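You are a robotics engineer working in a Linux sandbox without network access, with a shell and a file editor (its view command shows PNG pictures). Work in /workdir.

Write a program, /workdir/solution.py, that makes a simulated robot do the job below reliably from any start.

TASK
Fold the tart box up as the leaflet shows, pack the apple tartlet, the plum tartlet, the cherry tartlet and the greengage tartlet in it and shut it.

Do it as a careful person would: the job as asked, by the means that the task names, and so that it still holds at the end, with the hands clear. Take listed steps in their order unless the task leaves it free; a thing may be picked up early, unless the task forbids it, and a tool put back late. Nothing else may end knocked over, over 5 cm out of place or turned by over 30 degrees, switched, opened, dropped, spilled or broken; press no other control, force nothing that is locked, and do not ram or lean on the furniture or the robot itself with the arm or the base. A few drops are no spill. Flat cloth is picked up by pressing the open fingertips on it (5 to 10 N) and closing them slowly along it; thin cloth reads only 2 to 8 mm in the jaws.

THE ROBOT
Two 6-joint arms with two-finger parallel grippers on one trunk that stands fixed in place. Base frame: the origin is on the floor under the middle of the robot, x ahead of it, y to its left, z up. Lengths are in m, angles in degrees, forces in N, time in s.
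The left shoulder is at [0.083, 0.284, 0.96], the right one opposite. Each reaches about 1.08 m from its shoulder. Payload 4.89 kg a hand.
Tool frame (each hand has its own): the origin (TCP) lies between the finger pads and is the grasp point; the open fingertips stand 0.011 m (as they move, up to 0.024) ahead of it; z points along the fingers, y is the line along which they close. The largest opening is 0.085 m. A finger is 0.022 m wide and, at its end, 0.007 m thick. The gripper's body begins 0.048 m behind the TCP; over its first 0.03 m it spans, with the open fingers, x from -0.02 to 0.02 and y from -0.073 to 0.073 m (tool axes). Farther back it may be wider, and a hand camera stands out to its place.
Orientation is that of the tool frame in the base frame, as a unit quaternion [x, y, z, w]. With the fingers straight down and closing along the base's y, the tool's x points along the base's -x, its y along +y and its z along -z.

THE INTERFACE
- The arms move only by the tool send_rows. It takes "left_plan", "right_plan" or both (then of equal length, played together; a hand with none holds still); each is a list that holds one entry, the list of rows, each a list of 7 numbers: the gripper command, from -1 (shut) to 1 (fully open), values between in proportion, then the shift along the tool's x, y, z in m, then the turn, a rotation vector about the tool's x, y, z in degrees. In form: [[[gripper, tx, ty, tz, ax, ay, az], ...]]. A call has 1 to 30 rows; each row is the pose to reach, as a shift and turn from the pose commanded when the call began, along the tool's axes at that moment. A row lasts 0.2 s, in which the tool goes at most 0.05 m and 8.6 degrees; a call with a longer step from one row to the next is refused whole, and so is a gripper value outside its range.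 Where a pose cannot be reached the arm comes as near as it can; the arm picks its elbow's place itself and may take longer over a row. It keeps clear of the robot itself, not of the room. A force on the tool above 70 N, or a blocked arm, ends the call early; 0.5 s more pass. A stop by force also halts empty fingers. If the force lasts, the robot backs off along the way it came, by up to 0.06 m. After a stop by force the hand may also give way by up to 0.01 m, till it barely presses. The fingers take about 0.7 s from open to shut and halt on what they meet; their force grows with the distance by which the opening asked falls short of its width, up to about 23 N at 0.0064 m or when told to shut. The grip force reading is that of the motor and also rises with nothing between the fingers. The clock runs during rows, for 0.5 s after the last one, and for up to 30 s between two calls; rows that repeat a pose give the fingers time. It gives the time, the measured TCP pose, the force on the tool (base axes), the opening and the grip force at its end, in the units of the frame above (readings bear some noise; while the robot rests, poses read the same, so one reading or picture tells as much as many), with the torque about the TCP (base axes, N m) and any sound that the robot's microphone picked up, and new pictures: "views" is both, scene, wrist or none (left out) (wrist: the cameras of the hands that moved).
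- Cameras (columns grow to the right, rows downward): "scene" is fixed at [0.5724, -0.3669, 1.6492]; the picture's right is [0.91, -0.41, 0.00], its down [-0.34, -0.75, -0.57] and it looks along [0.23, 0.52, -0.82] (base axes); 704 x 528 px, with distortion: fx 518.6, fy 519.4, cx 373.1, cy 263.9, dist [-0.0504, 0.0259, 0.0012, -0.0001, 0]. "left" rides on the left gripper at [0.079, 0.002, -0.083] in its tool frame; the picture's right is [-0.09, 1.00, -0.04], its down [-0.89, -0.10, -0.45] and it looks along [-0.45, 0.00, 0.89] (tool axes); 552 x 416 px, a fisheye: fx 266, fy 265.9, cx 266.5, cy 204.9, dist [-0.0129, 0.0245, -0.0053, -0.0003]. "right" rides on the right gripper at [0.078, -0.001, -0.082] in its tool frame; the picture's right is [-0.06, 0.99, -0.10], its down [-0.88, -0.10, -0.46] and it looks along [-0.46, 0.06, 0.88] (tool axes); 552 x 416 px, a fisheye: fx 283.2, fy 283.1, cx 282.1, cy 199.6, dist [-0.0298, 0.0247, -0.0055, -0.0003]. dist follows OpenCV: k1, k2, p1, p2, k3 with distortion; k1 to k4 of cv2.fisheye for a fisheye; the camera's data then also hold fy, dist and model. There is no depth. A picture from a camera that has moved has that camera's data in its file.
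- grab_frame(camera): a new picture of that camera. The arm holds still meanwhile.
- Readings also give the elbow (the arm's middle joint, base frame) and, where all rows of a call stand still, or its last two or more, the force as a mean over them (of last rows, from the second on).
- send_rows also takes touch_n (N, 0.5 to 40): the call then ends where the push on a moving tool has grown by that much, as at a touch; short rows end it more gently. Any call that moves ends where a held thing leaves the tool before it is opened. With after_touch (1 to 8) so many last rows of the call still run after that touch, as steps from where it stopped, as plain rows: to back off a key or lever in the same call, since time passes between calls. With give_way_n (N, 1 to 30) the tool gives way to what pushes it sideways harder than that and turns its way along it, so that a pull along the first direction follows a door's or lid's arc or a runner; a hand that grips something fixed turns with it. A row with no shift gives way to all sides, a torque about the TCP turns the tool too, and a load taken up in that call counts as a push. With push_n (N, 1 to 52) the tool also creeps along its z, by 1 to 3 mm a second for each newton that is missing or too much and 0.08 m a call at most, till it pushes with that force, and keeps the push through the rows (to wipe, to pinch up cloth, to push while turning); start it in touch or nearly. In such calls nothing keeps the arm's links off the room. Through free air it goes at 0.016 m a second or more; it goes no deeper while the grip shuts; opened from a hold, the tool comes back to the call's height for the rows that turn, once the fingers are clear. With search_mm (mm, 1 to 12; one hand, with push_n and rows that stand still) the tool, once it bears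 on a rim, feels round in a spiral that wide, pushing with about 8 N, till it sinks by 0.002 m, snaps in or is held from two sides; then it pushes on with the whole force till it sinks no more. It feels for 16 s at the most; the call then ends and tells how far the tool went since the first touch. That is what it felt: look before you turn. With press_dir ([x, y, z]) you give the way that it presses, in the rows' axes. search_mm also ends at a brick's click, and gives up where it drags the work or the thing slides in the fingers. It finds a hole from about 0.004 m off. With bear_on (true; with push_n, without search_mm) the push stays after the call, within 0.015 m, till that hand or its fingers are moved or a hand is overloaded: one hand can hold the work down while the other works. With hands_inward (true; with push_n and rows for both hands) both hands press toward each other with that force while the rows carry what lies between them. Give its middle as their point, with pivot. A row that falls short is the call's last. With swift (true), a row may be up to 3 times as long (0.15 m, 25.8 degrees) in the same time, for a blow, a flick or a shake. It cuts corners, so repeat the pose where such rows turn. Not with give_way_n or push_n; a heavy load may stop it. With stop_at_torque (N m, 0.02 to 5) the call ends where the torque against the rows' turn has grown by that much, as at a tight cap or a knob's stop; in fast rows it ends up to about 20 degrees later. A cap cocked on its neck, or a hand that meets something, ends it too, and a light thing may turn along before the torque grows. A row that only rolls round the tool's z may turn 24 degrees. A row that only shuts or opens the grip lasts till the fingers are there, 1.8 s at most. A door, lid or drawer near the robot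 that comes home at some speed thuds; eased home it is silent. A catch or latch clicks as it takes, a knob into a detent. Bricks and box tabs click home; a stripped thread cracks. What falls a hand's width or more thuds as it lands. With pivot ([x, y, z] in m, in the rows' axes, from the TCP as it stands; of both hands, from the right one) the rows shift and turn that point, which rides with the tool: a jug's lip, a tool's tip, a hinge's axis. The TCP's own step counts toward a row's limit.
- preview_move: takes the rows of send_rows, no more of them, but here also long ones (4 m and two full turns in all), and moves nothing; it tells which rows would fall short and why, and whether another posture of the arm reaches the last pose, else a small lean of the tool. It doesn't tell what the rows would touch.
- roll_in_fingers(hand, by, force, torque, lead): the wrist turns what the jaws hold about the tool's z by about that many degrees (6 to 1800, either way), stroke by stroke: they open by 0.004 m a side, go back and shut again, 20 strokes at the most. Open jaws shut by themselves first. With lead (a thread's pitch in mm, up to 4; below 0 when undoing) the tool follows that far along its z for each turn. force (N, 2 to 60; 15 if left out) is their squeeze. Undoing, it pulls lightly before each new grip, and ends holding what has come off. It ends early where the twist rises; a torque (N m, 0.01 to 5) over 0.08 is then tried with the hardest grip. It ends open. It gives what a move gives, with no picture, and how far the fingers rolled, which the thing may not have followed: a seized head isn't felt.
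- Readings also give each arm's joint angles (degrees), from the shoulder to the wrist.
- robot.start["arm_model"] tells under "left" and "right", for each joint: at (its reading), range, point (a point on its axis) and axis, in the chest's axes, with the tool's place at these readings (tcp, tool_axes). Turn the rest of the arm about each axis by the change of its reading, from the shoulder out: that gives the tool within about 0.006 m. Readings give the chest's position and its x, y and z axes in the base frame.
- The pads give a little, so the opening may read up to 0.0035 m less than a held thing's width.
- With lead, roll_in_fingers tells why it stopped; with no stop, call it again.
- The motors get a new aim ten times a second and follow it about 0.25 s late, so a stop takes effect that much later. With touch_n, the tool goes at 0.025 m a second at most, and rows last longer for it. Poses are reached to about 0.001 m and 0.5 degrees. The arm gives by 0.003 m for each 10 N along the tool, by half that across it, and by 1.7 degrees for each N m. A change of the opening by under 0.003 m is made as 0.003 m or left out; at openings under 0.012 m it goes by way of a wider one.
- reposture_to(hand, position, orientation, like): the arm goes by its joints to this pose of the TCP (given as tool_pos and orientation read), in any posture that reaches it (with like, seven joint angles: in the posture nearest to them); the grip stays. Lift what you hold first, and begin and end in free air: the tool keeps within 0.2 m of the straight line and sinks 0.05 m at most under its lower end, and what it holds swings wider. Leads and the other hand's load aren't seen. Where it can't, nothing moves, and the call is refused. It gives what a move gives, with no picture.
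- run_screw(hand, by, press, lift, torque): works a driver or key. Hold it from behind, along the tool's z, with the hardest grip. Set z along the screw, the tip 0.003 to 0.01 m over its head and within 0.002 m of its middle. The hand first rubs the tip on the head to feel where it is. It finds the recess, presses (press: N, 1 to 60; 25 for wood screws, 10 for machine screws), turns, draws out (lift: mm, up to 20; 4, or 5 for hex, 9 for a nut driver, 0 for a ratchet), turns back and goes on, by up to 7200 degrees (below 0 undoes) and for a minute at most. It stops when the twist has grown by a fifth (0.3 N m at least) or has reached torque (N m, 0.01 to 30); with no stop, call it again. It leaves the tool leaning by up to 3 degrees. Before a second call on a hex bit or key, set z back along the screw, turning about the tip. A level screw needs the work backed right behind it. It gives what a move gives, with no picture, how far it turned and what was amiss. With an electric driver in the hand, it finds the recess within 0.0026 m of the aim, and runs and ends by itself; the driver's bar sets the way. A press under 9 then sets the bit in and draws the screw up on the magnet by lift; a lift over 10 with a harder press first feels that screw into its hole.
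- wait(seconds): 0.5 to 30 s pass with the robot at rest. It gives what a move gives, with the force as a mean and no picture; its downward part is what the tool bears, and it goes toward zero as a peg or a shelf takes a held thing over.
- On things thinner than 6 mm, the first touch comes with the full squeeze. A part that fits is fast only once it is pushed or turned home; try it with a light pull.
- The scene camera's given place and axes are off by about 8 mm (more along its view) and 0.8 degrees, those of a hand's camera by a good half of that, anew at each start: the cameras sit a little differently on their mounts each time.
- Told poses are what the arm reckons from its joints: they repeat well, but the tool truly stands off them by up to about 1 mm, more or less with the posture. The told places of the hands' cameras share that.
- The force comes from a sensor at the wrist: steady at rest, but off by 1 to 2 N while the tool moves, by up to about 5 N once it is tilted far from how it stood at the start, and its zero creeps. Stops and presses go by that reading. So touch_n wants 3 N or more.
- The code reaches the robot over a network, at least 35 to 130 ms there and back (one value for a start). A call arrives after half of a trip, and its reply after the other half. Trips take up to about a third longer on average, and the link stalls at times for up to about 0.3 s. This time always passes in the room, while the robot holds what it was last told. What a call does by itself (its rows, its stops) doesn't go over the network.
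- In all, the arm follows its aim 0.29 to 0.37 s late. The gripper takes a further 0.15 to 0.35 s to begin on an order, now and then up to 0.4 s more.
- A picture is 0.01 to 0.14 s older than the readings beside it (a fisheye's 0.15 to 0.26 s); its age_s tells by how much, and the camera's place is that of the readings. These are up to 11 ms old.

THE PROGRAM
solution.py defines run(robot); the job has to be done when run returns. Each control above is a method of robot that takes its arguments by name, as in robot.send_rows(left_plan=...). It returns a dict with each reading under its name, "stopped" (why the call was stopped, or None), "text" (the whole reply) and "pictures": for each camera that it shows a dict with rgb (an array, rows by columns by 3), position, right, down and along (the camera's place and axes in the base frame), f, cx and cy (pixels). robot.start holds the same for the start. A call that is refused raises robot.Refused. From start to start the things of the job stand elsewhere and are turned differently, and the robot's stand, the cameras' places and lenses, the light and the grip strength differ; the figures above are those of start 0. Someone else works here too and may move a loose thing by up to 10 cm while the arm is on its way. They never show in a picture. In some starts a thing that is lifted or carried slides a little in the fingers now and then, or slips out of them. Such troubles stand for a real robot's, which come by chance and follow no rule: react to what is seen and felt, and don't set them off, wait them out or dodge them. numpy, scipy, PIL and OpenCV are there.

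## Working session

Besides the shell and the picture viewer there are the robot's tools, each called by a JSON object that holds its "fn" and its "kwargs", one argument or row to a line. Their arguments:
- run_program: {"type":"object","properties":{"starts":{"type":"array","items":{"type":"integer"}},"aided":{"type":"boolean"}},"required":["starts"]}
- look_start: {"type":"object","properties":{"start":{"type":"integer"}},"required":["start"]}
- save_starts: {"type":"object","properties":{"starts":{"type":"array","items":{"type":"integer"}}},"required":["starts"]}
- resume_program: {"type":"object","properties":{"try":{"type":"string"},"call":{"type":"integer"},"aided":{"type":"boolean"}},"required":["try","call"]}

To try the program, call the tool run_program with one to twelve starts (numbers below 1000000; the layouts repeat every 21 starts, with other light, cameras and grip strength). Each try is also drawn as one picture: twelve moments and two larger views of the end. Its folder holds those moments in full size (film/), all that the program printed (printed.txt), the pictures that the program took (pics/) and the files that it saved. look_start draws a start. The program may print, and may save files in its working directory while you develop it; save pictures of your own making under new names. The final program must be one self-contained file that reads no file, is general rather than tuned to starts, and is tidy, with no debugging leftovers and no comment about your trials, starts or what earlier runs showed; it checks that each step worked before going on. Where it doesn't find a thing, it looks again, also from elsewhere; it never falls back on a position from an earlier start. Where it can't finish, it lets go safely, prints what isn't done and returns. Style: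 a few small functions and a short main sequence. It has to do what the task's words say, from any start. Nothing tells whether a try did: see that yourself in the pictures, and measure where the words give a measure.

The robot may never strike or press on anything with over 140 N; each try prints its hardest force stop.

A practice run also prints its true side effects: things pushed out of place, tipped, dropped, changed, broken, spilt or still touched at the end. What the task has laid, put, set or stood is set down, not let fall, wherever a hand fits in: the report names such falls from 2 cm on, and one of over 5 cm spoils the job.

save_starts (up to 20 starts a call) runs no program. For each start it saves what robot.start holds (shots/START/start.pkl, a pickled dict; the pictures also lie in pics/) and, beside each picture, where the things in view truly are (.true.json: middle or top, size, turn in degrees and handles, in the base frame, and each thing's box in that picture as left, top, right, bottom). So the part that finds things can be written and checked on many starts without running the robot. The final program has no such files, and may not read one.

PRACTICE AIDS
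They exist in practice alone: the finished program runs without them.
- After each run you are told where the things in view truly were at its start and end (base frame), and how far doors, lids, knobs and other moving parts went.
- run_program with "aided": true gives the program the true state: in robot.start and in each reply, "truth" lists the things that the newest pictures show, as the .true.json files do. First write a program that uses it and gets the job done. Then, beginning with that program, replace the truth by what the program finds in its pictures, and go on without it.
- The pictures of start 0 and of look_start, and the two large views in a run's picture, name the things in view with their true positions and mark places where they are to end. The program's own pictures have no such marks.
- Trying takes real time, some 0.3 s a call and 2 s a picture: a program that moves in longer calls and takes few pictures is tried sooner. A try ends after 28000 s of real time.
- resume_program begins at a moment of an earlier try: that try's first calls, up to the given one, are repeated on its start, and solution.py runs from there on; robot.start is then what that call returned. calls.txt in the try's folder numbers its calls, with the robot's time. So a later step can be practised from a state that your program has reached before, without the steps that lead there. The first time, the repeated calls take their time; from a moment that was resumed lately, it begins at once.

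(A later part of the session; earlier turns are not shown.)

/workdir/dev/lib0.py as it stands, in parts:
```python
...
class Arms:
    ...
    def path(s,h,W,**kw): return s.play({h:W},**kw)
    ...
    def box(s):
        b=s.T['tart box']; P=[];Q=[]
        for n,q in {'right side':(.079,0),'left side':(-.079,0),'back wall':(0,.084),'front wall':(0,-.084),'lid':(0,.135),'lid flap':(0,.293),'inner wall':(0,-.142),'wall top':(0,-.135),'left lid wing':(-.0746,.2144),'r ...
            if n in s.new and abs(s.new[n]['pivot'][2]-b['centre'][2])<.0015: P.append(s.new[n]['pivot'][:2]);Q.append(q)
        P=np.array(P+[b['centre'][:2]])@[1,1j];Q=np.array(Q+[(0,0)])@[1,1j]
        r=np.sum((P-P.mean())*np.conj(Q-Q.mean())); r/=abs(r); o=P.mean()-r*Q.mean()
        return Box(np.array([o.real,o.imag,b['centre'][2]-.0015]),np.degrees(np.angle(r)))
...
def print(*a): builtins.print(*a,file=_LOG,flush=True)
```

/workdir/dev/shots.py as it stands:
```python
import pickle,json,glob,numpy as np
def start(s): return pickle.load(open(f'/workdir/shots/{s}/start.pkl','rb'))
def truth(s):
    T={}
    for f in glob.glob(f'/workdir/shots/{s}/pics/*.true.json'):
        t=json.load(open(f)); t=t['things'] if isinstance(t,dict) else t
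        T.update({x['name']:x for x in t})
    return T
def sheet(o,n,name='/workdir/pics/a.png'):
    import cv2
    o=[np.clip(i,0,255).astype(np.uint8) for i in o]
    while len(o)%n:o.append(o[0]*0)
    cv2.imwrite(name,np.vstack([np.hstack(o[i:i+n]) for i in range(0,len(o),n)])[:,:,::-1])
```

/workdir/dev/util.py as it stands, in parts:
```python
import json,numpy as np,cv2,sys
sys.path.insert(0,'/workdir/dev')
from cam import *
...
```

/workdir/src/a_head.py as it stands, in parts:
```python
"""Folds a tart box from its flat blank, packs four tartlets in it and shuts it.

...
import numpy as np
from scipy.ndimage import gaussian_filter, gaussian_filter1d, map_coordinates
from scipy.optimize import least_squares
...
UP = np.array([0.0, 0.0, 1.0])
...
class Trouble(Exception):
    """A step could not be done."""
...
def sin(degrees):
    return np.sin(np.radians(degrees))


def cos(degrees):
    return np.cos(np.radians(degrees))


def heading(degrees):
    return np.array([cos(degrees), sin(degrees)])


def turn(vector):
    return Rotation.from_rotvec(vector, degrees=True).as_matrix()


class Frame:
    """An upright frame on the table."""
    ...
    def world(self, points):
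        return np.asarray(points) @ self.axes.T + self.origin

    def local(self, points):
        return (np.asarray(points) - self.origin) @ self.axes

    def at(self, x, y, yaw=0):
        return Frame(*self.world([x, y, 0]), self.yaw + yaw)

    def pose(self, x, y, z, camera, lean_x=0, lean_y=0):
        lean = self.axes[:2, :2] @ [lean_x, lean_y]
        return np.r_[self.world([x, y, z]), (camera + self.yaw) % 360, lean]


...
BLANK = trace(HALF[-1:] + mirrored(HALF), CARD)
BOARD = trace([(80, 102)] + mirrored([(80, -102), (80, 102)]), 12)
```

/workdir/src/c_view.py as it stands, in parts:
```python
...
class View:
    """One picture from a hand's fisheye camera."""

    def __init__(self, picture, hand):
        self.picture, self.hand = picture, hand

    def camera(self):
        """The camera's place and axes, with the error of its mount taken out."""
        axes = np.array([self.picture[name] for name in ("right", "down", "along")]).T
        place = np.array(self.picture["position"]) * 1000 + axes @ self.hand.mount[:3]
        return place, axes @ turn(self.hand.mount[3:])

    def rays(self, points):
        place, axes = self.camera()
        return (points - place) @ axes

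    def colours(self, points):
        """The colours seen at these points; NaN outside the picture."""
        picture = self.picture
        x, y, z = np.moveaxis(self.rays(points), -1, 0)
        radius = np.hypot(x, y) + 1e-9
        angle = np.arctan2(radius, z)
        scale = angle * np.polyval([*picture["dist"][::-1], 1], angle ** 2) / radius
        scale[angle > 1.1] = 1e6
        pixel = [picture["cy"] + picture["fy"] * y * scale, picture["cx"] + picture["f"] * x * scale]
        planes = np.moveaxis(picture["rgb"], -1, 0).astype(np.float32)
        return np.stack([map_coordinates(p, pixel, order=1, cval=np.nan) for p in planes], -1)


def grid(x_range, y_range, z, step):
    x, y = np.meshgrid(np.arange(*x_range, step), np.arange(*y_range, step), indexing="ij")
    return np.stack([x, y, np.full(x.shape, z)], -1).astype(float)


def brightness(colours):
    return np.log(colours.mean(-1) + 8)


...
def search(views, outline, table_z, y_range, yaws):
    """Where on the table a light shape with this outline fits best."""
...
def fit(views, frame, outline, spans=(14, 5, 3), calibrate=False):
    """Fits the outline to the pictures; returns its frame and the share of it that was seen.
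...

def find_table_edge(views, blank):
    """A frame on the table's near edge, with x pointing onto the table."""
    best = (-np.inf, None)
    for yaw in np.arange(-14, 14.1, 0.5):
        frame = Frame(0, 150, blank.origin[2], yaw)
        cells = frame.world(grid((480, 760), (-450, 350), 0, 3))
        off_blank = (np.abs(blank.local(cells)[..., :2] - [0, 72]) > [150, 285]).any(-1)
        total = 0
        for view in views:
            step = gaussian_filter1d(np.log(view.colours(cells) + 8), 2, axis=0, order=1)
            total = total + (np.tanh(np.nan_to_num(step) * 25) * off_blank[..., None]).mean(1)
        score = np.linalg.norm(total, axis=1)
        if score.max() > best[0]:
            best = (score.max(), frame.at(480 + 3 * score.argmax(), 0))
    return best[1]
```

```bash
cd /workdir && python3 - <<'E'
import re
p='src/a_head.py'; s=open(p).read()
s=s.replace("from scipy.ndimage import gaussian_filter, gaussian_filter1d, map_coordinates","from scipy.ndimage import distance_transform_edt, gaussian_filter, gaussian_filter1d, map_coordinates")
s=s.replace('''        return np.r_[self.world([x, y, z]), (camera + self.yaw) % 360, lean]
''','''        return np.r_[self.world([x, y, z]), camera + self.yaw, lean]


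def shifted(pose, shift):
    return pose + np.r_[shift, 0, 0, 0]


def raised(pose, height):
    return shifted(pose, UP * height)
''')
open(p,'w').write(s)
E
cat > src/b_hand.py <<'E'
# ---------------------------------------------------------------- moving

def finger_length(width):
    """How far the fingertips stand ahead of the TCP at this opening."""
    return 24 - 55 * (1 - np.sqrt(1 - ((width / 2 - 6) / 56) ** 2))


def tool_axes(pose):
    return turn([-pose[5], pose[4], 0]) @ turn(UP * pose[3]) @ np.diag([1, -1, -1])


class Link:
    """The robot, with its newest readings and a count of the clicks that it has heard."""

    def __init__(self, robot):
        self.robot, self.reply, self.clicks = robot, robot.start, 0

    def call(self, control, **arguments):
        self.reply = {**self.reply, **getattr(self.robot, control)(**arguments)}
        self.clicks += self.reply["text"].count("click")
        return self.reply


class Hand:
    """One arm. It keeps track of the commanded pose, since rows count from there."""

    def __init__(self, link, side):
        self.link, self.side = link, side
        self.sign = 1 if side == "left" else -1
        self.shoulder = np.add(link.reply["arm_model"][side]["point"][0], link.reply["chest position"]) * 1000
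        self.width = min(self.read("opening") * 1000, 85)
        self.mount, self.tare = np.zeros(6), np.zeros(3)
        self.tcp, self.axes = self.measured()

    def read(self, name):
        return np.array(self.link.reply[f"{self.side}_{name}"])

    def measured(self):
        return self.read("tool_pos") * 1000, Rotation.from_quat(self.read("orientation")).as_matrix()

    @property
    def tip(self):
        """Where the fingertips are measured to be."""
        tcp, axes = self.measured()
        return tcp + axes[:, 2] * finger_length(self.width)

    @property
    def force(self):
        return self.read("wrist_force") - self.tare

    @property
    def pose(self):
        """The commanded pose."""
        wrist = -self.axes[:, 2]
        lean = np.degrees(wrist[:2] / np.sinc(np.arccos(min(wrist[2], 1)) / np.pi))
        x, y, _ = turn([lean[1], -lean[0], 0]) @ self.axes[:, 0]
        return np.r_[self.tcp - wrist * finger_length(self.width), np.degrees(np.arctan2(y, x)), lean]

    def posture(self, poses):
        """The bearing of the arm at these poses, and how much farther it could stretch."""
        lean = np.linalg.norm(poses[..., 4:], axis=-1, keepdims=True) + 1e-9
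        wrist = np.concatenate([poses[..., 4:] / lean * sin(lean), cos(lean)], -1)
        x, y, z = np.moveaxis(poses[..., :3] + 266 * wrist - self.shoulder, -1, 0)
        radius = np.sqrt(np.maximum(x ** 2 + y ** 2 - 134 ** 2, 1))
        bearing = np.degrees(np.arctan2(y, x) + self.sign * np.arctan2(134, radius))
        pitch = np.arctan2(wrist[..., 0] * cos(bearing) + wrist[..., 1] * sin(bearing), wrist[..., 2])
        return bearing, 808 - np.hypot(radius - 100 * np.cos(pitch), z + 100 * np.sin(pitch))

    def feasible(self, pose):
        """The pose within the wrist's range of turn, leaning toward the shoulder if it is too far off."""
        pose = pose.copy()
        for _ in range(90):
            bearing, slack = self.posture(pose)
            if slack > 0:
                break
            pose[4:] -= heading(bearing) / 2
        pose[3] = (pose[3] - bearing) % 360 + bearing
        return pose

    def play(self, track, options):
        """Sends one call's rows; returns why it stopped, if it did."""
        rows = []
        for pose in track:
            axes = tool_axes(pose)
            tcp = pose[:3] - axes[:, 2] * finger_length(self.width)
            spin = Rotation.from_matrix(self.axes.T @ axes).as_rotvec(degrees=True)
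            rows.append([float(v) for v in (self.width / 42.5 - 1, *((tcp - self.tcp) @ self.axes / 1000), *spin)])
        reply = self.link.call("send_rows", **{f"{self.side}_plan": [rows]}, **options)
        fell_short = reply["stopped"] or "short by" in reply["text"]
        self.tcp, self.axes = self.measured() if fell_short else (tcp, axes)
        return reply["stopped"]

    def move(self, *poses, width=None, step=45, dwell=0, **options):
        """Goes through the poses in straight lines; returns False if a touch ended that early."""
        poses = poses or [self.pose]
        self.width = self.width if width is None else width
        track = [self.feasible(self.pose)]
        for pose in map(self.feasible, poses):
            change = pose - track[-1]
            rows = max(np.linalg.norm(change[:3]) / step, np.linalg.norm(change[3:]) / 7, 1)
            track += list(np.linspace(track[-1], pose, int(np.ceil(rows - 1e-6)) + 1)[1:])
        track = track[1:] + track[-1:] * dwell
        while track:
            stopped, done = self.play(track[:30], options), 30
            if stopped and "as much as was asked" in stopped:
                return False
            if stopped and "left the tool" in stopped:
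                return self.move(track[-1], step=step, dwell=dwell, **options)
            if stopped:
                raise Trouble(f"the {self.side} hand was stopped: {stopped}")
            track = track[done:]
        return True

    def hover(self, *poses, **options):
        """Moves to a place in free air, settles and zeroes its reckoning of pose and force there."""
        self.move(*poses, dwell=3, **options)
        self.tcp, self.axes = self.measured()
        self.tare = self.read("wrist_force")

    def look(self, *poses, width=0):
        self.hover(*poses, width=width, views="wrist")
        return View(self)

    def wait(self, seconds):
        self.link.call("wait", seconds=seconds)

    def press(self, direction, force):
        """Feeds along the direction until it pushes with this force; returns whether it does."""
        for _ in range(7):
            lacking = force + self.force @ direction
            if abs(lacking) < 2:
                return True
            self.move(shifted(self.pose, direction * np.clip(lacking / 2.5, -5, 5)), dwell=2)
        return False

    def pin(self, spot):
        """Holds the card down at this spot with shut fingers."""
        spot = raised(spot, np.abs(tool_axes(spot)[2, :2]) @ [11, 7])
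        self.move(raised(spot, 8), width=0, step=20)
        self.move(raised(spot, -2), step=5)
        self.move(dwell=8, push_n=38, bear_on=True, press_dir=[float(v) for v in -self.axes[2]])
        self.tcp, self.axes = self.measured()


E
python3 - <<'E'
p='/workdir/src/c_view.py'; s=open(p).read()
s=s.replace('''    """One picture from a hand's fisheye camera."""

    def __init__(self, picture, hand):
        self.picture, self.hand = picture, hand
''','''    """The newest picture from a hand's fisheye camera."""

    def __init__(self, hand):
        self.hand, self.picture = hand, hand.link.reply["pictures"][hand.side]
        self.tip, self.tool, self.width = hand.tip, hand.measured()[1], hand.width
''')
s=s.replace('''    def colours(self, points):
        """The colours seen at these points; NaN outside the picture."""
''','''    def behind_fingers(self, points):
        eye = (self.camera()[0] - self.tip) @ self.tool
        rays = (points - self.tip) @ self.tool - eye
        crossing = eye + rays * (eye[0] - 13) / np.maximum(-rays[..., :1], 1)
        aside = np.abs(np.abs(crossing[..., 1]) - self.width / 2)
        return (crossing[..., 2] < 4) & (aside < 12 - 0.8 * crossing[..., 2])

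    def colours(self, points):
        """The colours seen at these points; NaN where they are out of sight."""
''')
s=s.replace("scale[angle > 1.1] = 1e6","scale[(angle > 1.1) | self.behind_fingers(points)] = 1e6")
i=s.index('def find_table_edge')
s=s[:i]+'''def typical_colour(view, frame, outline, offset):
    """The median colour this far outside an outline."""
    colours = view.colours(frame.world(outline[0] + offset * outline[1]))
    return np.ma.median(np.ma.masked_invalid(colours), axis=0).filled(np.nan)


def beside(blank, cells, gap):
    return (np.abs(blank.local(cells)[..., :2] - [0, 72]) > [130 + gap, 265 + gap]).any(-1)


def find_table_edge(views, blank):
    """A frame on the table's near edge, with x pointing onto the table."""
    tables = [np.log(typical_colour(view, blank, BLANK, 20) + 8) for view in views]
    best = (-np.inf, None)
    for yaw in np.arange(-14, 14.1, 0.5):
        frame = Frame(0, 150, blank.origin[2], yaw)
        cells = frame.world(grid((450, 800), (-450, 350), 0, 3))
        score = 0
        for view, table in zip(views, tables):
            unlike = np.log(view.colours(cells) + 8) - table
            unlike = np.tanh(np.linalg.norm(unlike - 0.7 * unlike.mean(-1, keepdims=True), axis=-1) / 0.3)
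            fall = -np.nan_to_num(gaussian_filter1d(unlike, 2, axis=0, order=1))
            score = score + (np.tanh(fall * 25) * beside(blank, cells, 20)).mean(1)
        if score.max() > best[0]:
            best = (score.max(), frame.at(450 + 3 * score.argmax(), 0))
    return best[1]


class Room:
    """The free room on the table, between its edge, the board and what stands at the back."""

    def __init__(self, views, blank, board):
        self.edge = find_table_edge(views, blank)
        self.cells = grid((200, 1300), (-600, 800), blank.origin[2], 5)
        depth = self.edge.local(self.cells)[..., 0]
        taken = (depth > 500) | (self.cells[..., 1] > 790)
        for view in views:
            table, card = (brightness(typical_colour(view, blank, BLANK, offset)) for offset in (20, -10))
            light = gaussian_filter(brightness(view.colours(self.cells)), 1) > 0.55 * table + 0.45 * card
            taken |= light & (depth > 330) & beside(blank, self.cells, 12)
        taken |= (np.abs(board.local(self.cells)[..., :2]) < BOARD[0, :, :2].max(0) + 5).all(-1)
        self.clearances = 5 * (distance_transform_edt(~taken) - distance_transform_edt(taken))

    def clearance(self, spots):
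        """How far these spots, given as x + iy, are from the nearest thing."""
        spots = (spots - complex(*self.cells[0, 0, :2])) / 5
        return map_coordinates(self.clearances, [spots.real, spots.imag], order=0, mode="nearest")

    def depth(self, spots):
        """How far these spots lie inside the table's edge."""
        return ((spots - complex(*self.edge.origin[:2])) / complex(*heading(self.edge.yaw))).real


'''
open(p,'w').write(s)
E
cat > dev/t1.py <<'E'
import sys,time; sys.path.insert(0,'/workdir/dev')
from shots import *
exec(''.join(open(f'/workdir/src/{n}.py').read() for n in('a_head','b_hand','c_view')))
class Rb:
    def __init__(s,st): s.start=st
o=[];D={}
for s in range(int(sys.argv[1]),int(sys.argv[2])):
    st=start(s); T=truth(s); b=T['tart box']; z=b['centre'][2]*1000-1.5; t0=time.time()
    link=Link(Rb(st)); V=[View(Hand(link,c)) for c in('left','right')]
    f=search(V,BLANK,740,(-400,900),range(0,360,3)); f.origin[2]=z; f,sh=fit(V,f,BLANK,calibrate=True)
    p=search(V,BOARD,z,(-650,200),range(0,180,5)); p,ps=fit(V,p,BOARD,(10,6)); room=Room(V,f,p); e=room.edge
    tp=T.get('pastry board')
    print(s,np.round(f.origin[:2]-np.array(b['centre'][:2])*1000,1),round((f.yaw-b['yaw']+180)%360-180,1),round(sh,2),'board',tp and np.round(p.origin[:2]-np.array(tp['centre'][:2])*1000,1),round(ps,2),'edge',e.origin.round(),e.yaw,round(time.time()-t0,1))
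    D[s]=(f,p,room)
    G=grid((400,1200),(-550,850),z,3)
    im=np.nan_to_num(V[0].colours(G)).astype(np.uint8).copy()
    c=room.clearance(G[...,0]+1j*G[...,1]); im[(c<=0)&(c>-8)]=(0,255,255)
    for P,c in((f.world(BLANK[0]),(0,255,0)),(e.world([[0,y,0] for y in range(-600,600,25)]),(255,255,0))):
        for q in P: cv2.circle(im,(int((q[1]+550)/3),int((q[0]-400)/3)),1,c,-1)
    im=im[::-1,::-1].copy(); cv2.putText(im,str(s),(5,20),0,.6,(255,255,0),2); o.append(im)
sheet(o,4); pickle.dump(D,open(f'/workdir/dev/layouts{sys.argv[1]}.pkl','wb'))
E
python3 dev/t1.py 0 21
```

```text
0 [0.9 1. ] -0.6 0.6 board None 0.29 edge [657. 161. 738.] 1.0 2.7
1 [-108.  -247.5] -168.7 0.12 board [-166.6  153. ] 0.35 edge [560. 184. 746.] 3.5 2.6
2 [-0.3 -4.9] 0.6 0.64 board [ 1.2 -2.1] 0.39 edge [628. 106. 746.] -4.0 2.8
3 [-5.4 -1.9] -0.1 0.5 board [-7.7 -2.9] 0.45 edge [603. 129. 742.] -2.0 3.2
4 [ 0.  -3.2] -0.4 0.42 board [-83.2 289.2] 0.26 edge [597. 129. 732.] -2.0 2.6
5 [-0.1 -6.1] -0.6 0.58 board None 0.29 edge [680. 221. 736.] 6.0 2.4
6 [ 0.1 -1. ] -0.5 0.44 board [-71.4  -7.6] 0.25 edge [642. 167. 736.] 1.5 2.5
7 [ 4.  -4.6] -0.6 0.49 board None 0.2 edge [588. 150. 748.] 0.0 2.5
8 [-1.4 -5.3] -0.6 0.52 board [-0.3  3.6] 0.41 edge [615.  85. 732.] -6.0 3.3
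9 [ 3.4 -3.1] -0.0 0.7 board [-159.3 -163. ] 0.33 edge [627. 161. 730.] 1.0 2.7
10 [  1.2 -10. ] 0.1 0.7 board None 0.49 edge [603. 155. 740.] 0.5 3.4
11 [-0.2 -5.8] -0.3 0.61 board None 0.11 edge [597. 150. 732.] 0.0 2.6
12 [-2.8 -1.5] -0.2 0.53 board None 0.28 edge [600.  66. 740.] -8.0 2.7
13 [-0.3 -2.4] -0.0 0.58 board None 0.25 edge [553. 194. 738.] 4.5 2.4
14 [ 1.1 -4.4] -0.5 0.66 board [1.5 3.6] 0.62 edge [753.  84. 732.] -5.0 2.4
15 [ 3.6 -3.7] 0.0 0.64 board None 0.26 edge [594. 207. 748.] 5.5 2.3
16 [-1.2  1. ] 0.4 0.56 board None 0.09 edge [604. 203. 738.] 5.0 2.4
17 [ 1.3 -2.8] -0.2 0.84 board None 0.54 edge [563. 180. 736.] 3.0 2.5
18 [ 2.6 -5.3] -0.2 0.71 board None 0.48 edge [573. 210. 746.] 6.0 2.6
19 [-3.9 -5.5] 0.1 0.64 board [-155.9   74.2] 0.28 edge [551. 189. 738.] 4.0 2.7
20 [ 2.7 -4. ] 0.2 0.52 board [-159.7  145.7] 0.17 edge [573. 145. 736.] -0.5 2.7
```

View /workdir/pics/a.png

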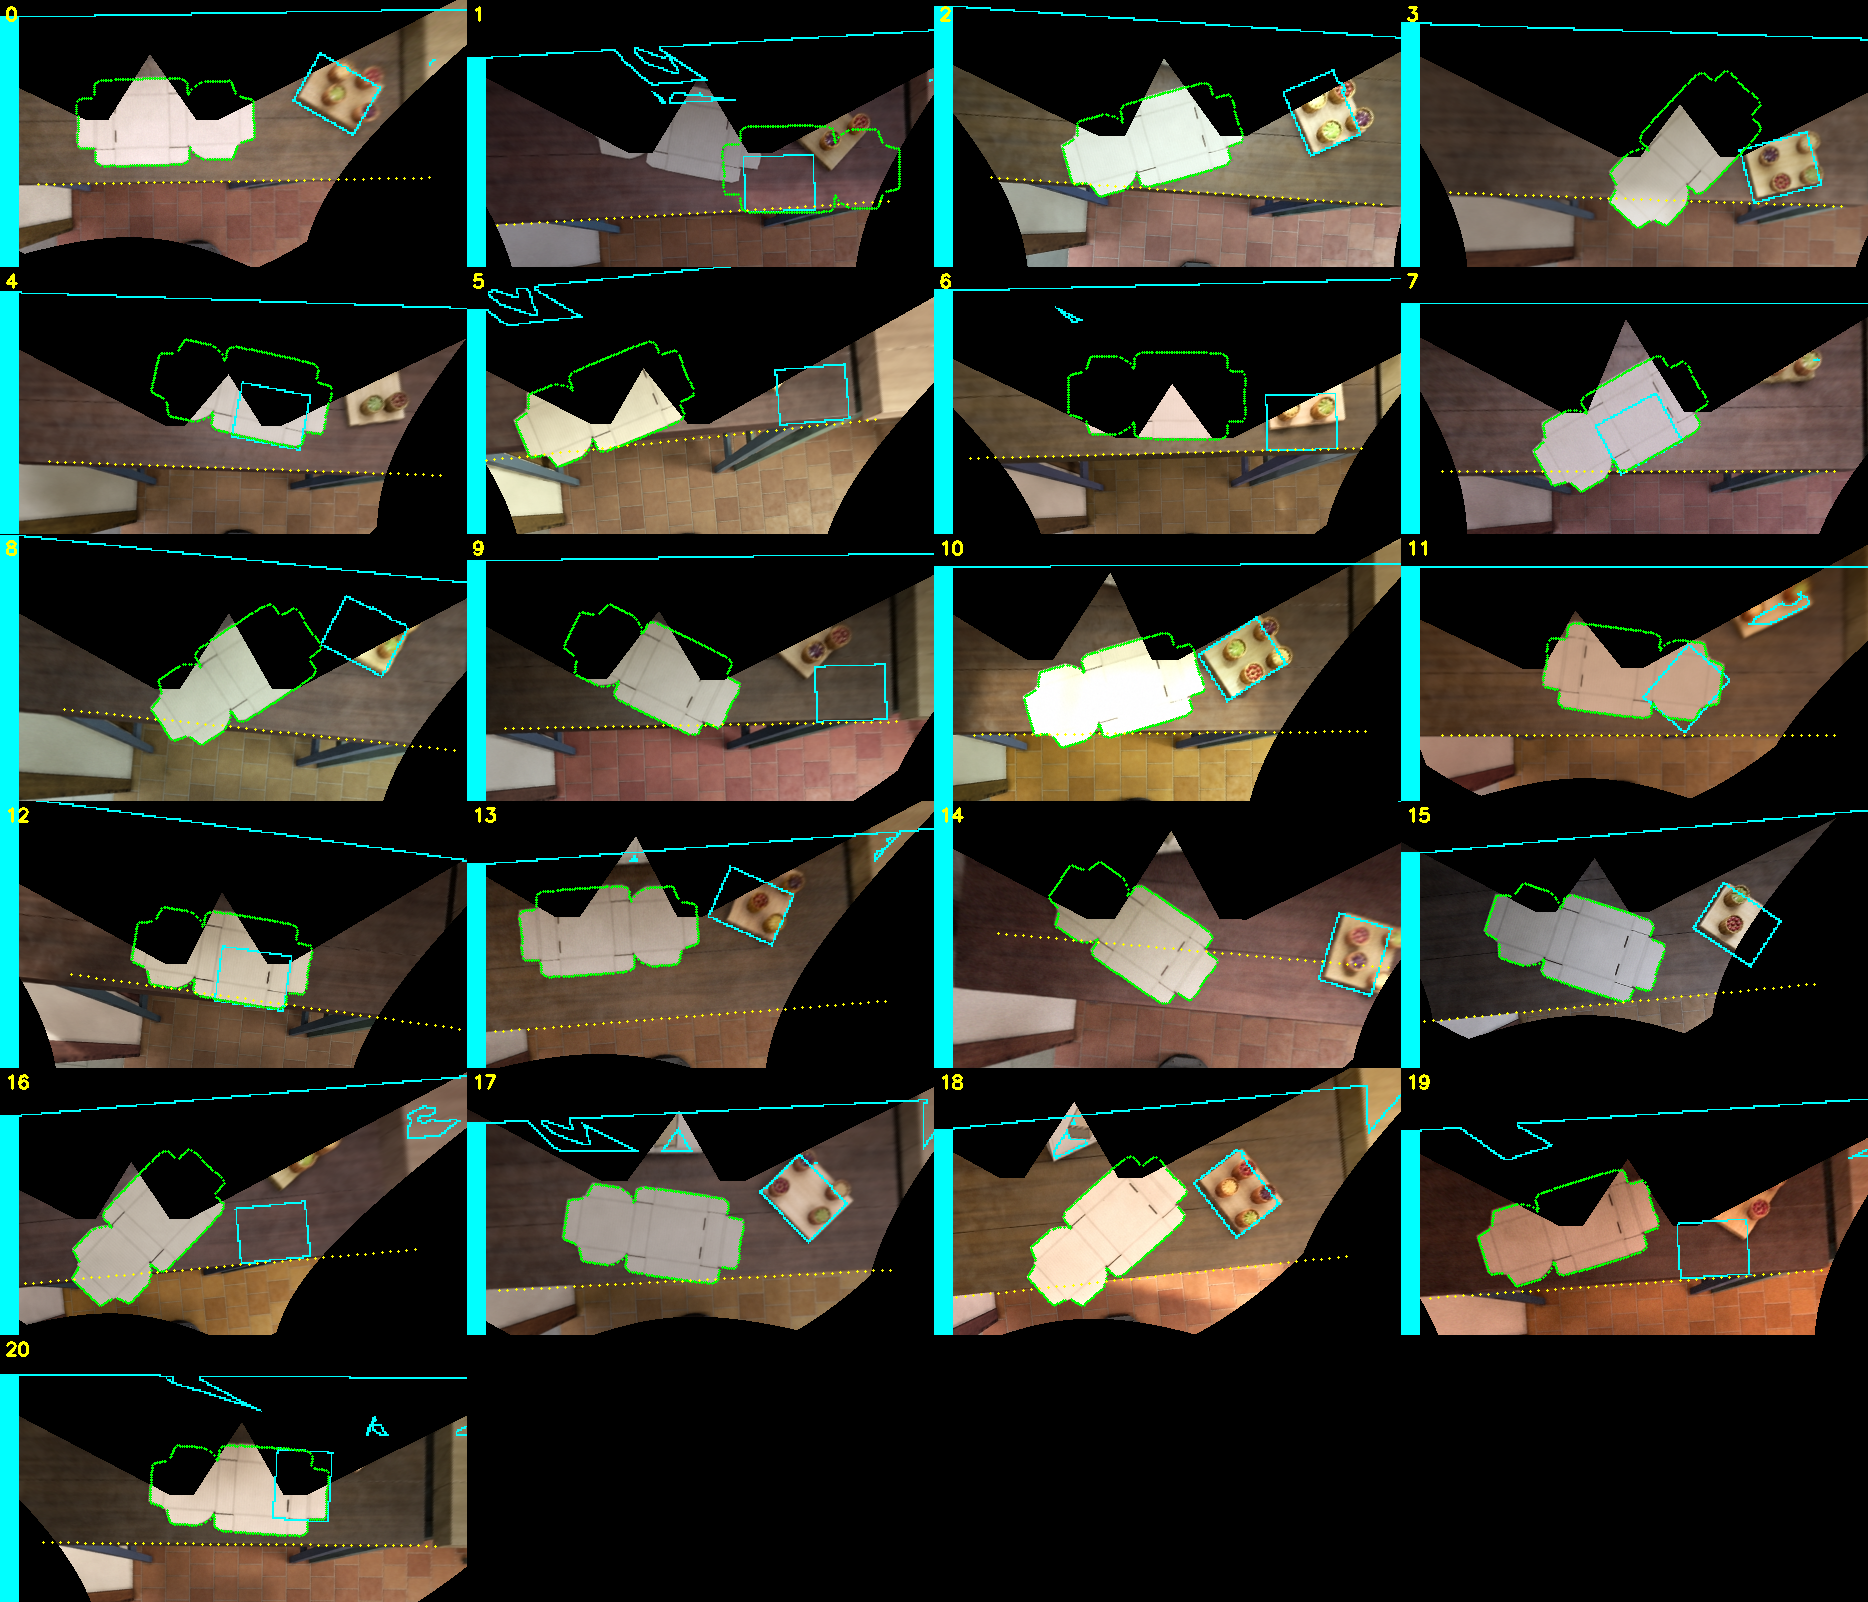

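```bash
cd /workdir && sed -i 's/aside < 12 - 0.8 \* crossing/aside < 10 - 0.58 * crossing/' src/c_view.py && cat > dev/s1.py <<'E'
import pickle
def run(robot):
    link=Link(robot); L,R=Hand(link,'left'),Hand(link,'right'); S=[];V=[]
    def look(h,p):
        V.append(h.look(np.array(p,float))); S.append((h.side,link.reply))
    for h,y in((L,330),(R,-220)):
        for lean in(0,-21): look(h,[700,y,1050,180,lean,0])
    b=search(V[2:],BOARD,740,(-650,100),range(0,180,5))
    x,y,_=b.origin
    look(R,[x+60,y,880,180,0,0])
    pickle.dump(S,open('views.pkl','wb'))
E
cat src/a_head.py src/b_hand.py src/c_view.py dev/s1.py > solution.py
```

```text
(no output)
```

{"fn": "run_program", "kwargs": {
  "starts": [0],
  "aided": true
}}

```text
start 0: the program ran to its end; ended at 11 s after 5 calls; force stops 0; side effects: none; picture: runs/037_start0/film.png
truly, at the start (base frame, m): tart box middle [0.833, 0.425, 0.74], turned -178.0 degrees; apple tartlet middle [0.957, -0.135, 0.761], turned -59.0 degrees; tart box inside top [0.833, 0.424, 0.742], turned -178.0 degrees; plum tartlet middle [0.842, -0.204, 0.761], turned -137.0 degrees; cherry tartlet middle [0.939, -0.214, 0.761], turned 58.0 degrees; greengage tartlet middle [0.892, -0.118, 0.761], turned -175.0 degrees; tart box right side middle [0.728, 0.422, 0.74], turned to -0.0 degrees (shut 90.0, open 0.0); tart box right back ear middle [0.731, 0.313, 0.74], turned to 0.0 degrees (shut 90.0, open 0.0); tart box right front ear middle [0.725, 0.532, 0.74], turned to -0.0 degrees (shut 90.0, open 0.0); tart box back wall middle [0.836, 0.315, 0.74], turned to -0.0 degrees (shut 90.0, open 0.0); tart box right lid wing middle [0.744, 0.205, 0.74], turned to 0.0 degrees (shut 90.0,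 open 0.0); tart box front wall middle [0.83, 0.535, 0.74], turned to -0.0 degrees (shut 90.0, open 0.0); tart box wall top middle [0.829, 0.564, 0.74], turned to -0.0 degrees (shut 90.0, open 0.0); tart box lid middle [0.839, 0.211, 0.74], turned to 0.0 degrees (shut 90.0, open 0.0); tart box inner wall middle [0.828, 0.592, 0.74], turned to 0.0 degrees (shut 90.0, open 0.0); tart box left side middle [0.937, 0.428, 0.74], turned to -0.0 degrees (shut 90.0, open 0.0)
truly, at the end (base frame, m): tart box middle [0.833, 0.425, 0.74], turned -178.0 degrees; apple tartlet middle [0.957, -0.135, 0.761], turned -59.0 degrees; tart box inside top [0.833, 0.424, 0.742], turned -178.0 degrees; plum tartlet middle [0.842, -0.204, 0.761], turned -137.0 degrees; cherry tartlet middle [0.939, -0.214, 0.761], turned 58.0 degrees; greengage tartlet middle [0.892, -0.118, 0.761], turned -175.0 degrees; pastry board middle [0.915, -0.159, 0.745], turned -30.0 degrees; tart box right back ear middle [0.731, 0.313, 0.74], turned to 0.0 degrees (shut 90.0, open 0.0); tart box right side middle [0.728, 0.422, 0.74], turned to -0.0 degrees (shut 90.0, open 0.0); tart box lid flap middle [0.841, 0.111, 0.74], turned to 0.0 degrees (shut 90.0, open 0.0); tart box right lid wing middle [0.744, 0.205, 0.74], turned to 0.0 degrees (shut 90.0, open 0.0); tart box back wall middle [0.836, 0.315, 0.74], turned to -0.0 degrees (shut 90.0, open 0.0); tart box lid middle [0.839, 0.211, 0.74], turned to 0.0 degrees (shut 90.0, open 0.0); tart box right front ear middle [0.725, 0.532, 0.74], turned to -0.0 degrees (shut 90.0, open 0.0); tart box left lid wing middle [0.933, 0.21, 0.74], turned to 0.0 degrees (shut 90.0, open 0.0); tart box front wall middle [0.83, 0.535, 0.74], turned to -0.0 degrees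 (shut 90.0, open 0.0)
truly, parts that move: tart box right side turns from 90 (shut) to 0 (open) degrees: -0 at the start, -0 to -0 on the way, -0 at the end; tart box right back ear turns from 90 (shut) to 0 (open) degrees: 0 at the start, 0 to 0 on the way, 0 at the end; tart box right front ear turns from 90 (shut) to 0 (open) degrees: -0 at the start, -0 to -0 on the way, -0 at the end; tart box back wall turns from 90 (shut) to 0 (open) degrees: -0 at the start, -0 to -0 on the way, -0 at the end; tart box right lid wing turns from 90 (shut) to 0 (open) degrees: 0 at the start, 0 to 0 on the way, 0 at the end; tart box front wall turns from 90 (shut) to 0 (open) degrees: -0 at the start, -0 to -0 on the way, -0 at the end; tart box wall top turns from 90 (shut) to 0 (open) degrees: -0 at the start, -0 to -0 on the way, -0 at the end; tart box lid turns from 90 (shut) to 0 (open) degrees: 0 at the start, 0 to 0 on the way, 0 at the end
```

```bash
cd /workdir && cat > dev/off.py <<'E'
import sys,time,glob,os; sys.path.insert(0,'/workdir/dev')
from shots import *
exec(''.join(open(f).read() for f in sorted(glob.glob('/workdir/src/*.py'))))
np.set_printoptions(precision=1,suppress=True,linewidth=200)
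class Rb:
    def __init__(s,st): s.start=st
def load(d):
    link=Link(Rb(start(0))); H={c:Hand(link,c) for c in('left','right')}; V=[]
    for side,reply,*rest in pickle.load(open(d+'/views.pkl','rb')):
        link.reply=reply; h=H[side]; h.width=float(h.read('opening'))*1000; V.append(View(h)); V[-1].extra=rest; V[-1].reply=reply
    return H,V
def true(V):
    T={}
    for v in V:
        t=v.reply.get('truth',[]); t=t['things'] if isinstance(t,dict) else t
        T.update({x['name']:x for x in t})
    return T
def draw(V,z,room=None,marks=()):
    G=grid((400,1200),(-550,850),z,3)
    im=np.zeros(G.shape)
    for v in V:
        c=v.colours(G); m=~np.isnan(c[...,0])&((G[...,1]>0)==(v.hand.side=='left')); im[m]=c[m]
    im=im.astype(np.uint8)
    if room:
        c=room.clearance(G[...,0]+1j*G[...,1]); im[(c<=0)&(c>-8)]=(0,255,255)
        marks=list(marks)+[(room.edge.world([[0,y,0] for y in range(-600,600,25)]),(255,255,0))]
    for P,c in marks:
        for q in P: cv2.circle(im,(int((q[1]+550)/3),int((q[0]-400)/3)),1,c,-1)
    return im[::-1,::-1].copy()
E
cat > /tmp/t.py <<'E'
exec(open('/workdir/dev/off.py').read())
H,V=load('/workdir/runs/037_start0'); z=738
f=search(V[:4],BLANK,740,(-400,900),range(0,360,3)); f.origin[2]=z; f,sh=fit(V[:4],f,BLANK,calibrate=True)
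p=search(V[2:4],BOARD,z,(-650,200),range(0,180,5)); p,ps=fit(V[2:4],p,BOARD,(10,6)); room=Room(V[:4],f,p)
print(f.origin,f.yaw,sh,p.origin,ps)
o=[cv2.resize(v.picture['rgb'],(552,416)) for v in V]+[cv2.resize(draw(V[:4],z,room,[(f.world(BLANK[0]),(0,255,0))]),(552,416))]
sheet(o,3)
E
python3 /tmp/t.py
```

```text
[833.7 425.5 738. ] -178.55278606346204 0.8295019157088123 [ 915.6 -163.4  738. ] 0.6
```

View /workdir/pics/a.png

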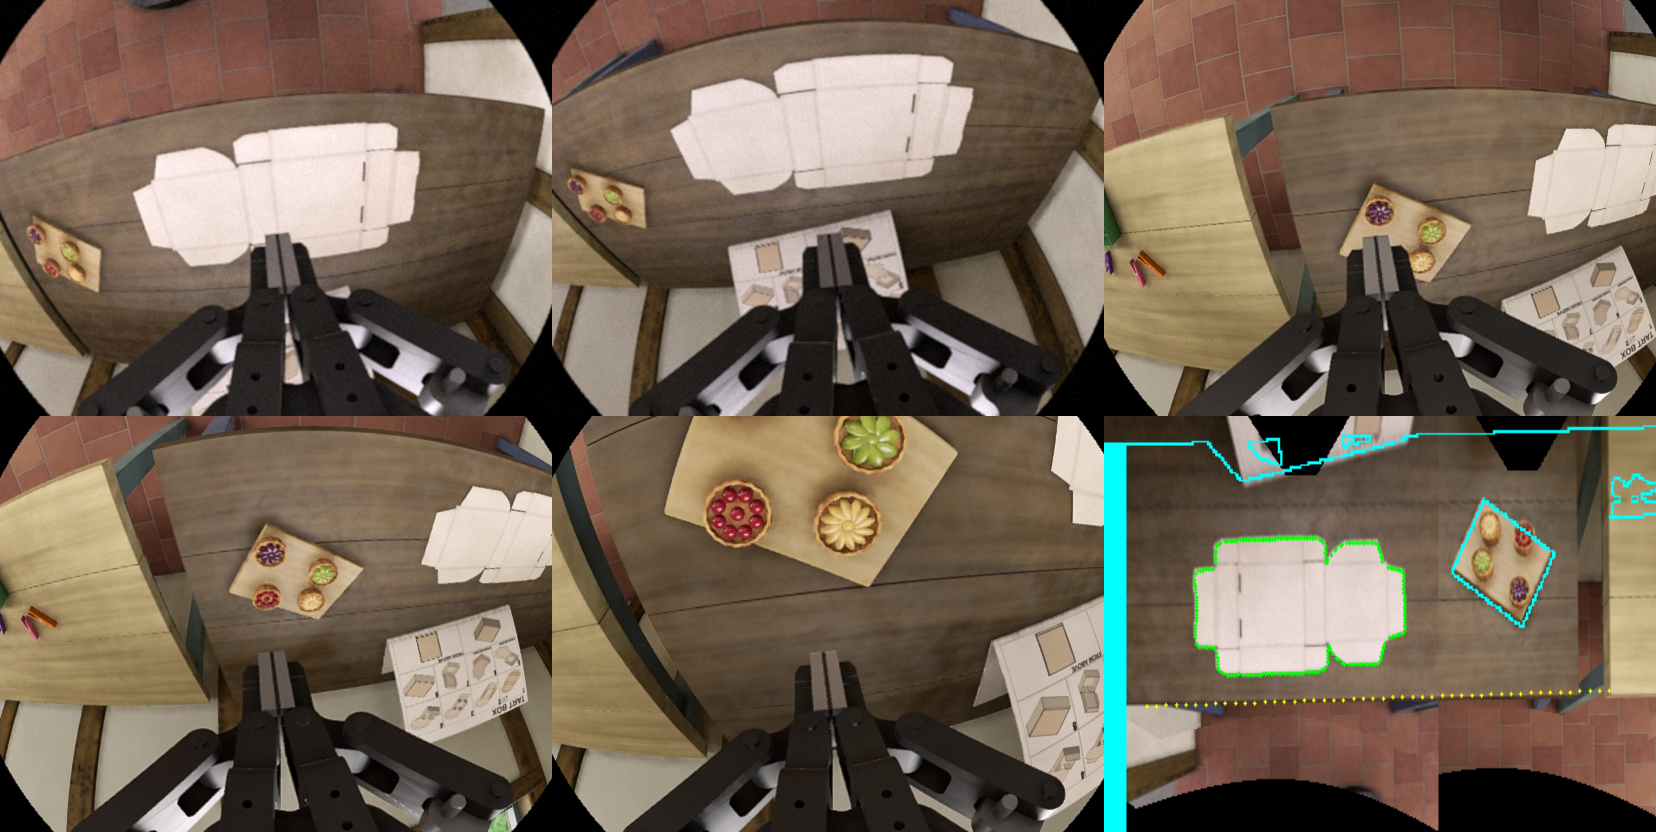

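```bash
cd /workdir && python3 - <<'E'
p='/workdir/src/b_hand.py'; s=open(p).read()
s=s.replace('''    def wait(self, seconds):''','''    def viewpoint(self, target, distance):
        """The pose, turned as the target pose is, from which the camera sees that at this distance."""
        pose = target.copy()
        for _ in range(45):
            pose[:3] = target[:3] - tool_axes(pose) @ [79 - 0.17 * distance, 0, distance - 107]
            bearing, slack = self.posture(pose)
            if slack > 5:
                break
            pose[4:] -= heading(bearing)
        return pose

    def wait(self, seconds):''')
s=s.replace('''            stopped, done = self.play(track[:30], options), 30
''','''            stopped = self.play(track[:30], options)
''').replace("track = track[done:]","track = track[30:]")
open(p,'w').write(s)
E
cat > src/d_plan.py <<'E'
# ---------------------------------------------------------------- planning where the blank is to lie
# Here a place is a pair of complex numbers: the box's origin, and its turn as a unit number.

CENTRE = 60j
GYRATION = 135
RIM = BLANK[0, ::5, :2] @ [1, 1j]
# Edges that both fingers can push on: middle, inward direction, opening.
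PUSH_EDGES = [(side * 130 + y * 1j, -side, 85) for side in (1, -1) for y in (-68, -35, 0, 35, 68)]
PUSH_EDGES += [(117.5 + 230j, -1, 56), (-117.5 + 230j, 1, 56), (-193.5j, 1j, 85), (337j, -1j, 85)]


def place_of(frame):
    return np.array([complex(*frame.origin[:2])]), np.array([complex(*heading(frame.yaw))])


def slack(hand, table_z, places, spot, z, lean):
    """The arm's spare reach at a pose that is given in the box's frame."""
    spots, leans = places[0] + places[1] * spot, places[1] * lean
    level = np.zeros(spots.shape)
    return hand.posture(np.stack([spots.real, spots.imag, level + table_z + z, level, leans.real, leans.imag], -1))[1]


def folding_margins(bench, places):
    """By how much these places meet each need of folding the tray."""
    room, z, (origins, turns) = bench.room, bench.box.origin[2], places
    skew = np.angle(turns / complex(*heading(room.edge.yaw)), deg=True)
    elbow_room = np.array([-200j, 75 - 195j, -75 - 195j, 140 - 140j, 190, 190 + 70j, 120 + 270j, 330j])
    return np.array([3 * (9 - np.abs(skew)),
                     room.depth(origins) - 60,
                     room.clearance(origins[:, None] + turns[:, None] * elbow_room).min(1) - 25,
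                     slack(bench.left, z, places, 120 + 35j, 40, 12),
                     slack(bench.right, z, places, 106 - 121j, 80, -12j),
                     slack(bench.right, z, places, -79j, 80, 0)])


def random_pushes(random, count):
    """Pushes under which the blank stays on both fingers, with its motion in its own frame."""
    middle, inward, width = np.array(PUSH_EDGES)[random.integers(len(PUSH_EDGES), size=count)].T
    force = inward * np.exp(1j * np.radians(random.uniform(-15, 15, count)))
    arm = middle + 1j * inward * (width.real / 2 - 12) * random.uniform(-1, 1, count) - CENTRE
    curvature = (np.conj(arm) * force).imag / GYRATION ** 2
    length = random.uniform(0.15, 1, count) ** 2 * np.minimum(330, 1.3 / np.abs(curvature))
    turns = np.exp(1j * (curvature * length)[:, None] * np.linspace(0, 1, 11))
    origins = CENTRE + (turns - 1) * (force / (1j * curvature))[:, None] - turns * CENTRE
    return middle, inward, width.real, origins, turns


def push_risks(bench, middle, inward, origins, turns):
    """How badly each push crowds other things, the table's edge or the arm's reach."""
    room = bench.room
    crowding = 15 - room.clearance(origins[..., None] + turns[..., None] * RIM).min(-1)
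    tipping = 45 - room.depth(origins + turns * CENTRE)
    risks = [series.max(1) - np.maximum(series[:, 0], 0) for series in (crowding, tipping)]
    behind = middle[:, None] - inward[:, None] * np.r_[24, [11] * 10]
    for aside in (-50j, 50j):
        finger = origins + turns * (behind + aside * inward[:, None])
        depth = room.depth(finger)
        onto_table = (np.diff(depth) > 0) & (depth[:, :-1] < 5) & (depth[:, 1:] > -28)
        risks += [28 - room.clearance(finger).min(1), 100 * onto_table.any(1)]
    lean = 15 * inward * ((turns[:, 5] * inward).real < 0)
    risks.append(3 - slack(bench.left, bench.box.origin[2], (origins, turns), behind, 40, lean[:, None]).min(1))
    return np.maximum(risks, 0).sum(0)


def plan_push(bench):
    """The first push of a short series that brings the blank to where both hands can fold it."""
    random = np.random.default_rng(0)
    places, spent, firsts, best = place_of(bench.box), np.zeros(1), None, (np.inf, None)
    for _ in range(8):
        parents = random.integers(len(spent), size=12000)
        middle, inward, width, origins, turns = random_pushes(random, len(parents))
        origins, turns = places[0][parents, None] + places[1][parents, None] * origins, places[1][parents, None] * turns
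        if firsts is None:
            firsts, first = list(zip(middle, inward, width, origins, turns)), np.arange(len(parents))
        else:
            first = first[parents]
        places = np.array([origins[:, -1], turns[:, -1]])
        spent = spent[parents] + 12 + 8 * push_risks(bench, middle, inward, origins, turns)
        margins = folding_margins(bench, places)
        cost = spent + (np.maximum(20 - margins, 0) + np.maximum(8 - margins, 0)).sum(0)
        best = min(best, (cost.min(), first[cost.argmin()]))
        order = np.argsort(cost)
        cells = np.round(places[:, order] * [[1 / 30], [6]]).T.copy().view(float)
        keep = order[np.sort(np.unique(cells, axis=0, return_index=True)[1])[:50]]
        places, spent, first = places[:, keep], spent[keep], first[keep]
        if spent.min() + 12 >= best[0]:
            break
    return firsts[best[1]]


E
cat > dev/t2.py <<'E'
exec(open('/workdir/dev/off.py').read())
View.behind_fingers0=View.behind_fingers
class B: pass
o=[]; rng=np.random.default_rng(1)
for s in eval(sys.argv[1]):
    st=start(s); z=truth(s)['tart box']['centre'][2]*1000-1.5
    link=Link(Rb(st)); b=B(); b.left,b.right=Hand(link,'left'),Hand(link,'right'); V=[View(b.left),View(b.right)]
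    View.behind_fingers=lambda s,p:False
    f=search(V,BLANK,740,(-400,900),range(0,360,3)); f.origin[2]=z; f,sh=fit(V,f,BLANK,calibrate=True)
    p=search(V,BOARD,z,(-650,200),range(0,180,5)); p,ps=fit(V,p,BOARD,(10,6))
    View.behind_fingers=View.behind_fingers0
    b.room=Room(V,f,p); b.box=f; marks=[]; t0=time.time(); n=0
    while folding_margins(b,place_of(b.box)).min()<0 and n<12:
        m,i,w,O,T=plan_push(b); n+=1
        print('   ',m,np.round(O[-1]),round(np.angle(T[-1],deg=True)),'risk',push_risks(b,np.array([m]),np.array([i]),O[None],T[None]))
        for a in(-46j,46j): q=O+T*(m+a*i); marks.append((np.c_[q.real,q.imag],(255,0,0)))
        e=O[-1]+complex(*rng.normal(0,4,2)); b.box=Frame(e.real,e.imag,z,np.angle(T[-1],deg=True)+rng.normal(0,1.5))
    print(s,'pushes',n,folding_margins(b,place_of(b.box)).T,round(time.time()-t0,1),b.room.edge.origin)
    View.behind_fingers=lambda s,p:False
    im=draw(V,z,b.room,marks+[(b.box.world(BLANK[0]),(0,255,0))]); cv2.putText(im,f'{s}: {n}',(5,20),0,.6,(255,255,0),2); o.append(im)
sheet(o,4)
E
python3 dev/t2.py "range(21)"
```

```text
    (-130-68j) (659+265j) -105 risk [0.]
    (-130-68j) (745+77j) -36 risk [0.]
    (117.5+230j) (725+99j) -1 risk [0.]
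    (-0-193.5j) (735+169j) 2 risk [0.]
0 pushes 4 [[21.7 19.7 35.8 34.9 15.4 58. ]] 4.6 [656.9 161.5 738.5]
    (130-35j) (683+205j) -26 risk [0.]
    (117.5+230j) (648+197j) 2 risk [0.]
1 pushes 2 [[ 26.6  33.9 110.  121.8  79.  105.7]] 1.4 [557.8 164.6 746.5]
    (130-68j) (722+116j) -5 risk [0.]
2 pushes 1 [[ 24.6  29.9  70.   24.9  80.9 110.4]] 0.5 [628.5 106.1 745.5]
    (-130+68j) (861+36j) 25 risk [0.]
    (130+35j) (766+24j) 24 risk [4.1]
    (130-68j) (666+15j) -1 risk [10.8]
    (-130+68j) (701+22j) -5 risk [0.]
    (130-68j) (642+46j) -25 risk [0.]
    (-0-193.5j) (702+233j) -38 risk [0.]
    (117.5+230j) (687+242j) -3 risk [0.]
3 pushes 7 [[ 21.3  23.5 175.   89.5  47.2  58.8]] 12.5 [599.6 129.1 741.5]
    (130+68j) (715+95j) -4 risk [0.]
4 pushes 1 [[ 19.7  56.7  40.   22.8  95.4 129.4]] 0.6 [599.6 129.1 732.5]
    (130-35j) (742+342j) 2 risk [0.]
    337j (751+220j) -4 risk [0.]
    337j (752+214j) -4 risk [0.]
    337j (748+204j) -3 risk [0.]
5 pushes 4 [[ 4.6  6.1  3.3 21.5  2.6 31.9]] 10.9 [683.2 221.8 735.5]
    (130+35j) (727+132j) 2 risk [0.]
6 pushes 1 [[26.8 23.8 45.7 32.  48.1 92.4]] 0.6 [641.8 166.8 735.5]
    (130-68j) (676+106j) 3 risk [0.]
7 pushes 1 [[ 25.2  30.7 130.3  71.6 101.4 142.9]] 0.5 [585.  155.1 748.5]
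    (130+0j) (708+60j) 19 risk [0.]
    (-117.5+230j) (713+69j) -2 risk [0.]
8 pushes 2 [[ 23.6  40.6  17.4  16.  105.2 141.1]] 1.8 [614.6  85.4 732.5]
    (117.5+230j) (727+220j) 0 risk [0.]
9 pushes 1 [[21.4 42.7 70.5 50.9  8.7 34.2]] 0.7 [626.9 160.9 730.5]
    (130+68j) (683+238j) 25 risk [0.]
    (-117.5+230j) (689+253j) -2 risk [0.]
10 pushes 2 [[13.  30.  11.1 87.1 35.9 45.5]] 1.8 [603.  155.3 739.5]
    (-0-193.5j) (746-13j) 121 risk [0.]
    (-117.5+230j) (723+15j) 60 risk [0.]
    (-117.5+230j) (735+41j) 14 risk [0.]
    (130-68j) (688+40j) 1 risk [0.]
11 pushes 4 [[ 22.9  31.   65.1  39.9 118.4 172.1]] 4.0 [597.  150.  732.5]
12 pushes 0 [[  8.4  88.1  91.3  16.2  94.4 113.1]] 0.0 [575.2 119.9 739.5]
    (-130-68j) (618+377j) -103 risk [0.]
    (-130+0j) (642+164j) -46 risk [0.]
    (117.5+230j) (628+195j) 3 risk [0.]
13 pushes 3 [[ 16.9  14.1  26.5 144.9 102.4 126.4]] 2.4 [553.3 193.5 738.5]
    (-130-68j) (826+159j) -15 risk [0.]
    (130+68j) (799+163j) -11 risk [0.]
    337j (796+135j) -9 risk [0.2]
    (-0-193.5j) (799+142j) -10 risk [0.]
    337j (800+116j) -7 risk [0.]
    (-0-193.5j) (799+124j) -7 risk [0.]
    337j (798+112j) -7 risk [0.]
    (-0-193.5j) (798+116j) -7 risk [0.]
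    (117.5+230j) (799+108j) -7 risk [0.]
    (117.5+230j) (800+118j) -7 risk [0.]
    (-0-193.5j) (795+144j) -10 risk [0.]
    (-0-193.5j) (795+152j) -9 risk [0.]
14 pushes 12 [[ 14.1 -26.1  80.5 -38.3  16.2  35.3]] 36.1 [753.1  84.1 732.5]
    (117.5+230j) (721+248j) 8 risk [0.]
    (130+35j) (674+240j) 5 risk [0.]
15 pushes 2 [[ 20.3  22.   64.  109.7  32.1  61.1]] 1.4 [594.3 207.2 747.5]
    (130-35j) (668+288j) 6 risk [0.]
    337j (684+240j) 3 risk [0.]
16 pushes 2 [[19.5 24.8 26.5 98.9 24.8 52.9]] 1.4 [603.7 202.8 737.5]
    (117.5+230j) (691+224j) 4 risk [0.]
17 pushes 1 [[24.1 72.1 40.  88.7 27.9 57.3]] 0.6 [563.2 179.5 735.5]
    (130-68j) (654+232j) 4 risk [0.]
18 pushes 1 [[ 16.3  26.5  21.1 123.3  51.8  77.7]] 0.7 [572.8 210.2 746.5]
    (130+35j) (654+259j) 2 risk [0.]
19 pushes 1 [[ 25.7  44.1  91.7 139.2  36.5  63.5]] 0.6 [550.7 188.5 737.5]
    (130+68j) (703+72j) 0 risk [0.]
20 pushes 1 [[ 21.5  66.6  44.5  33.8 111.9 151.3]] 0.6 [572.9 140.  736.5]
```

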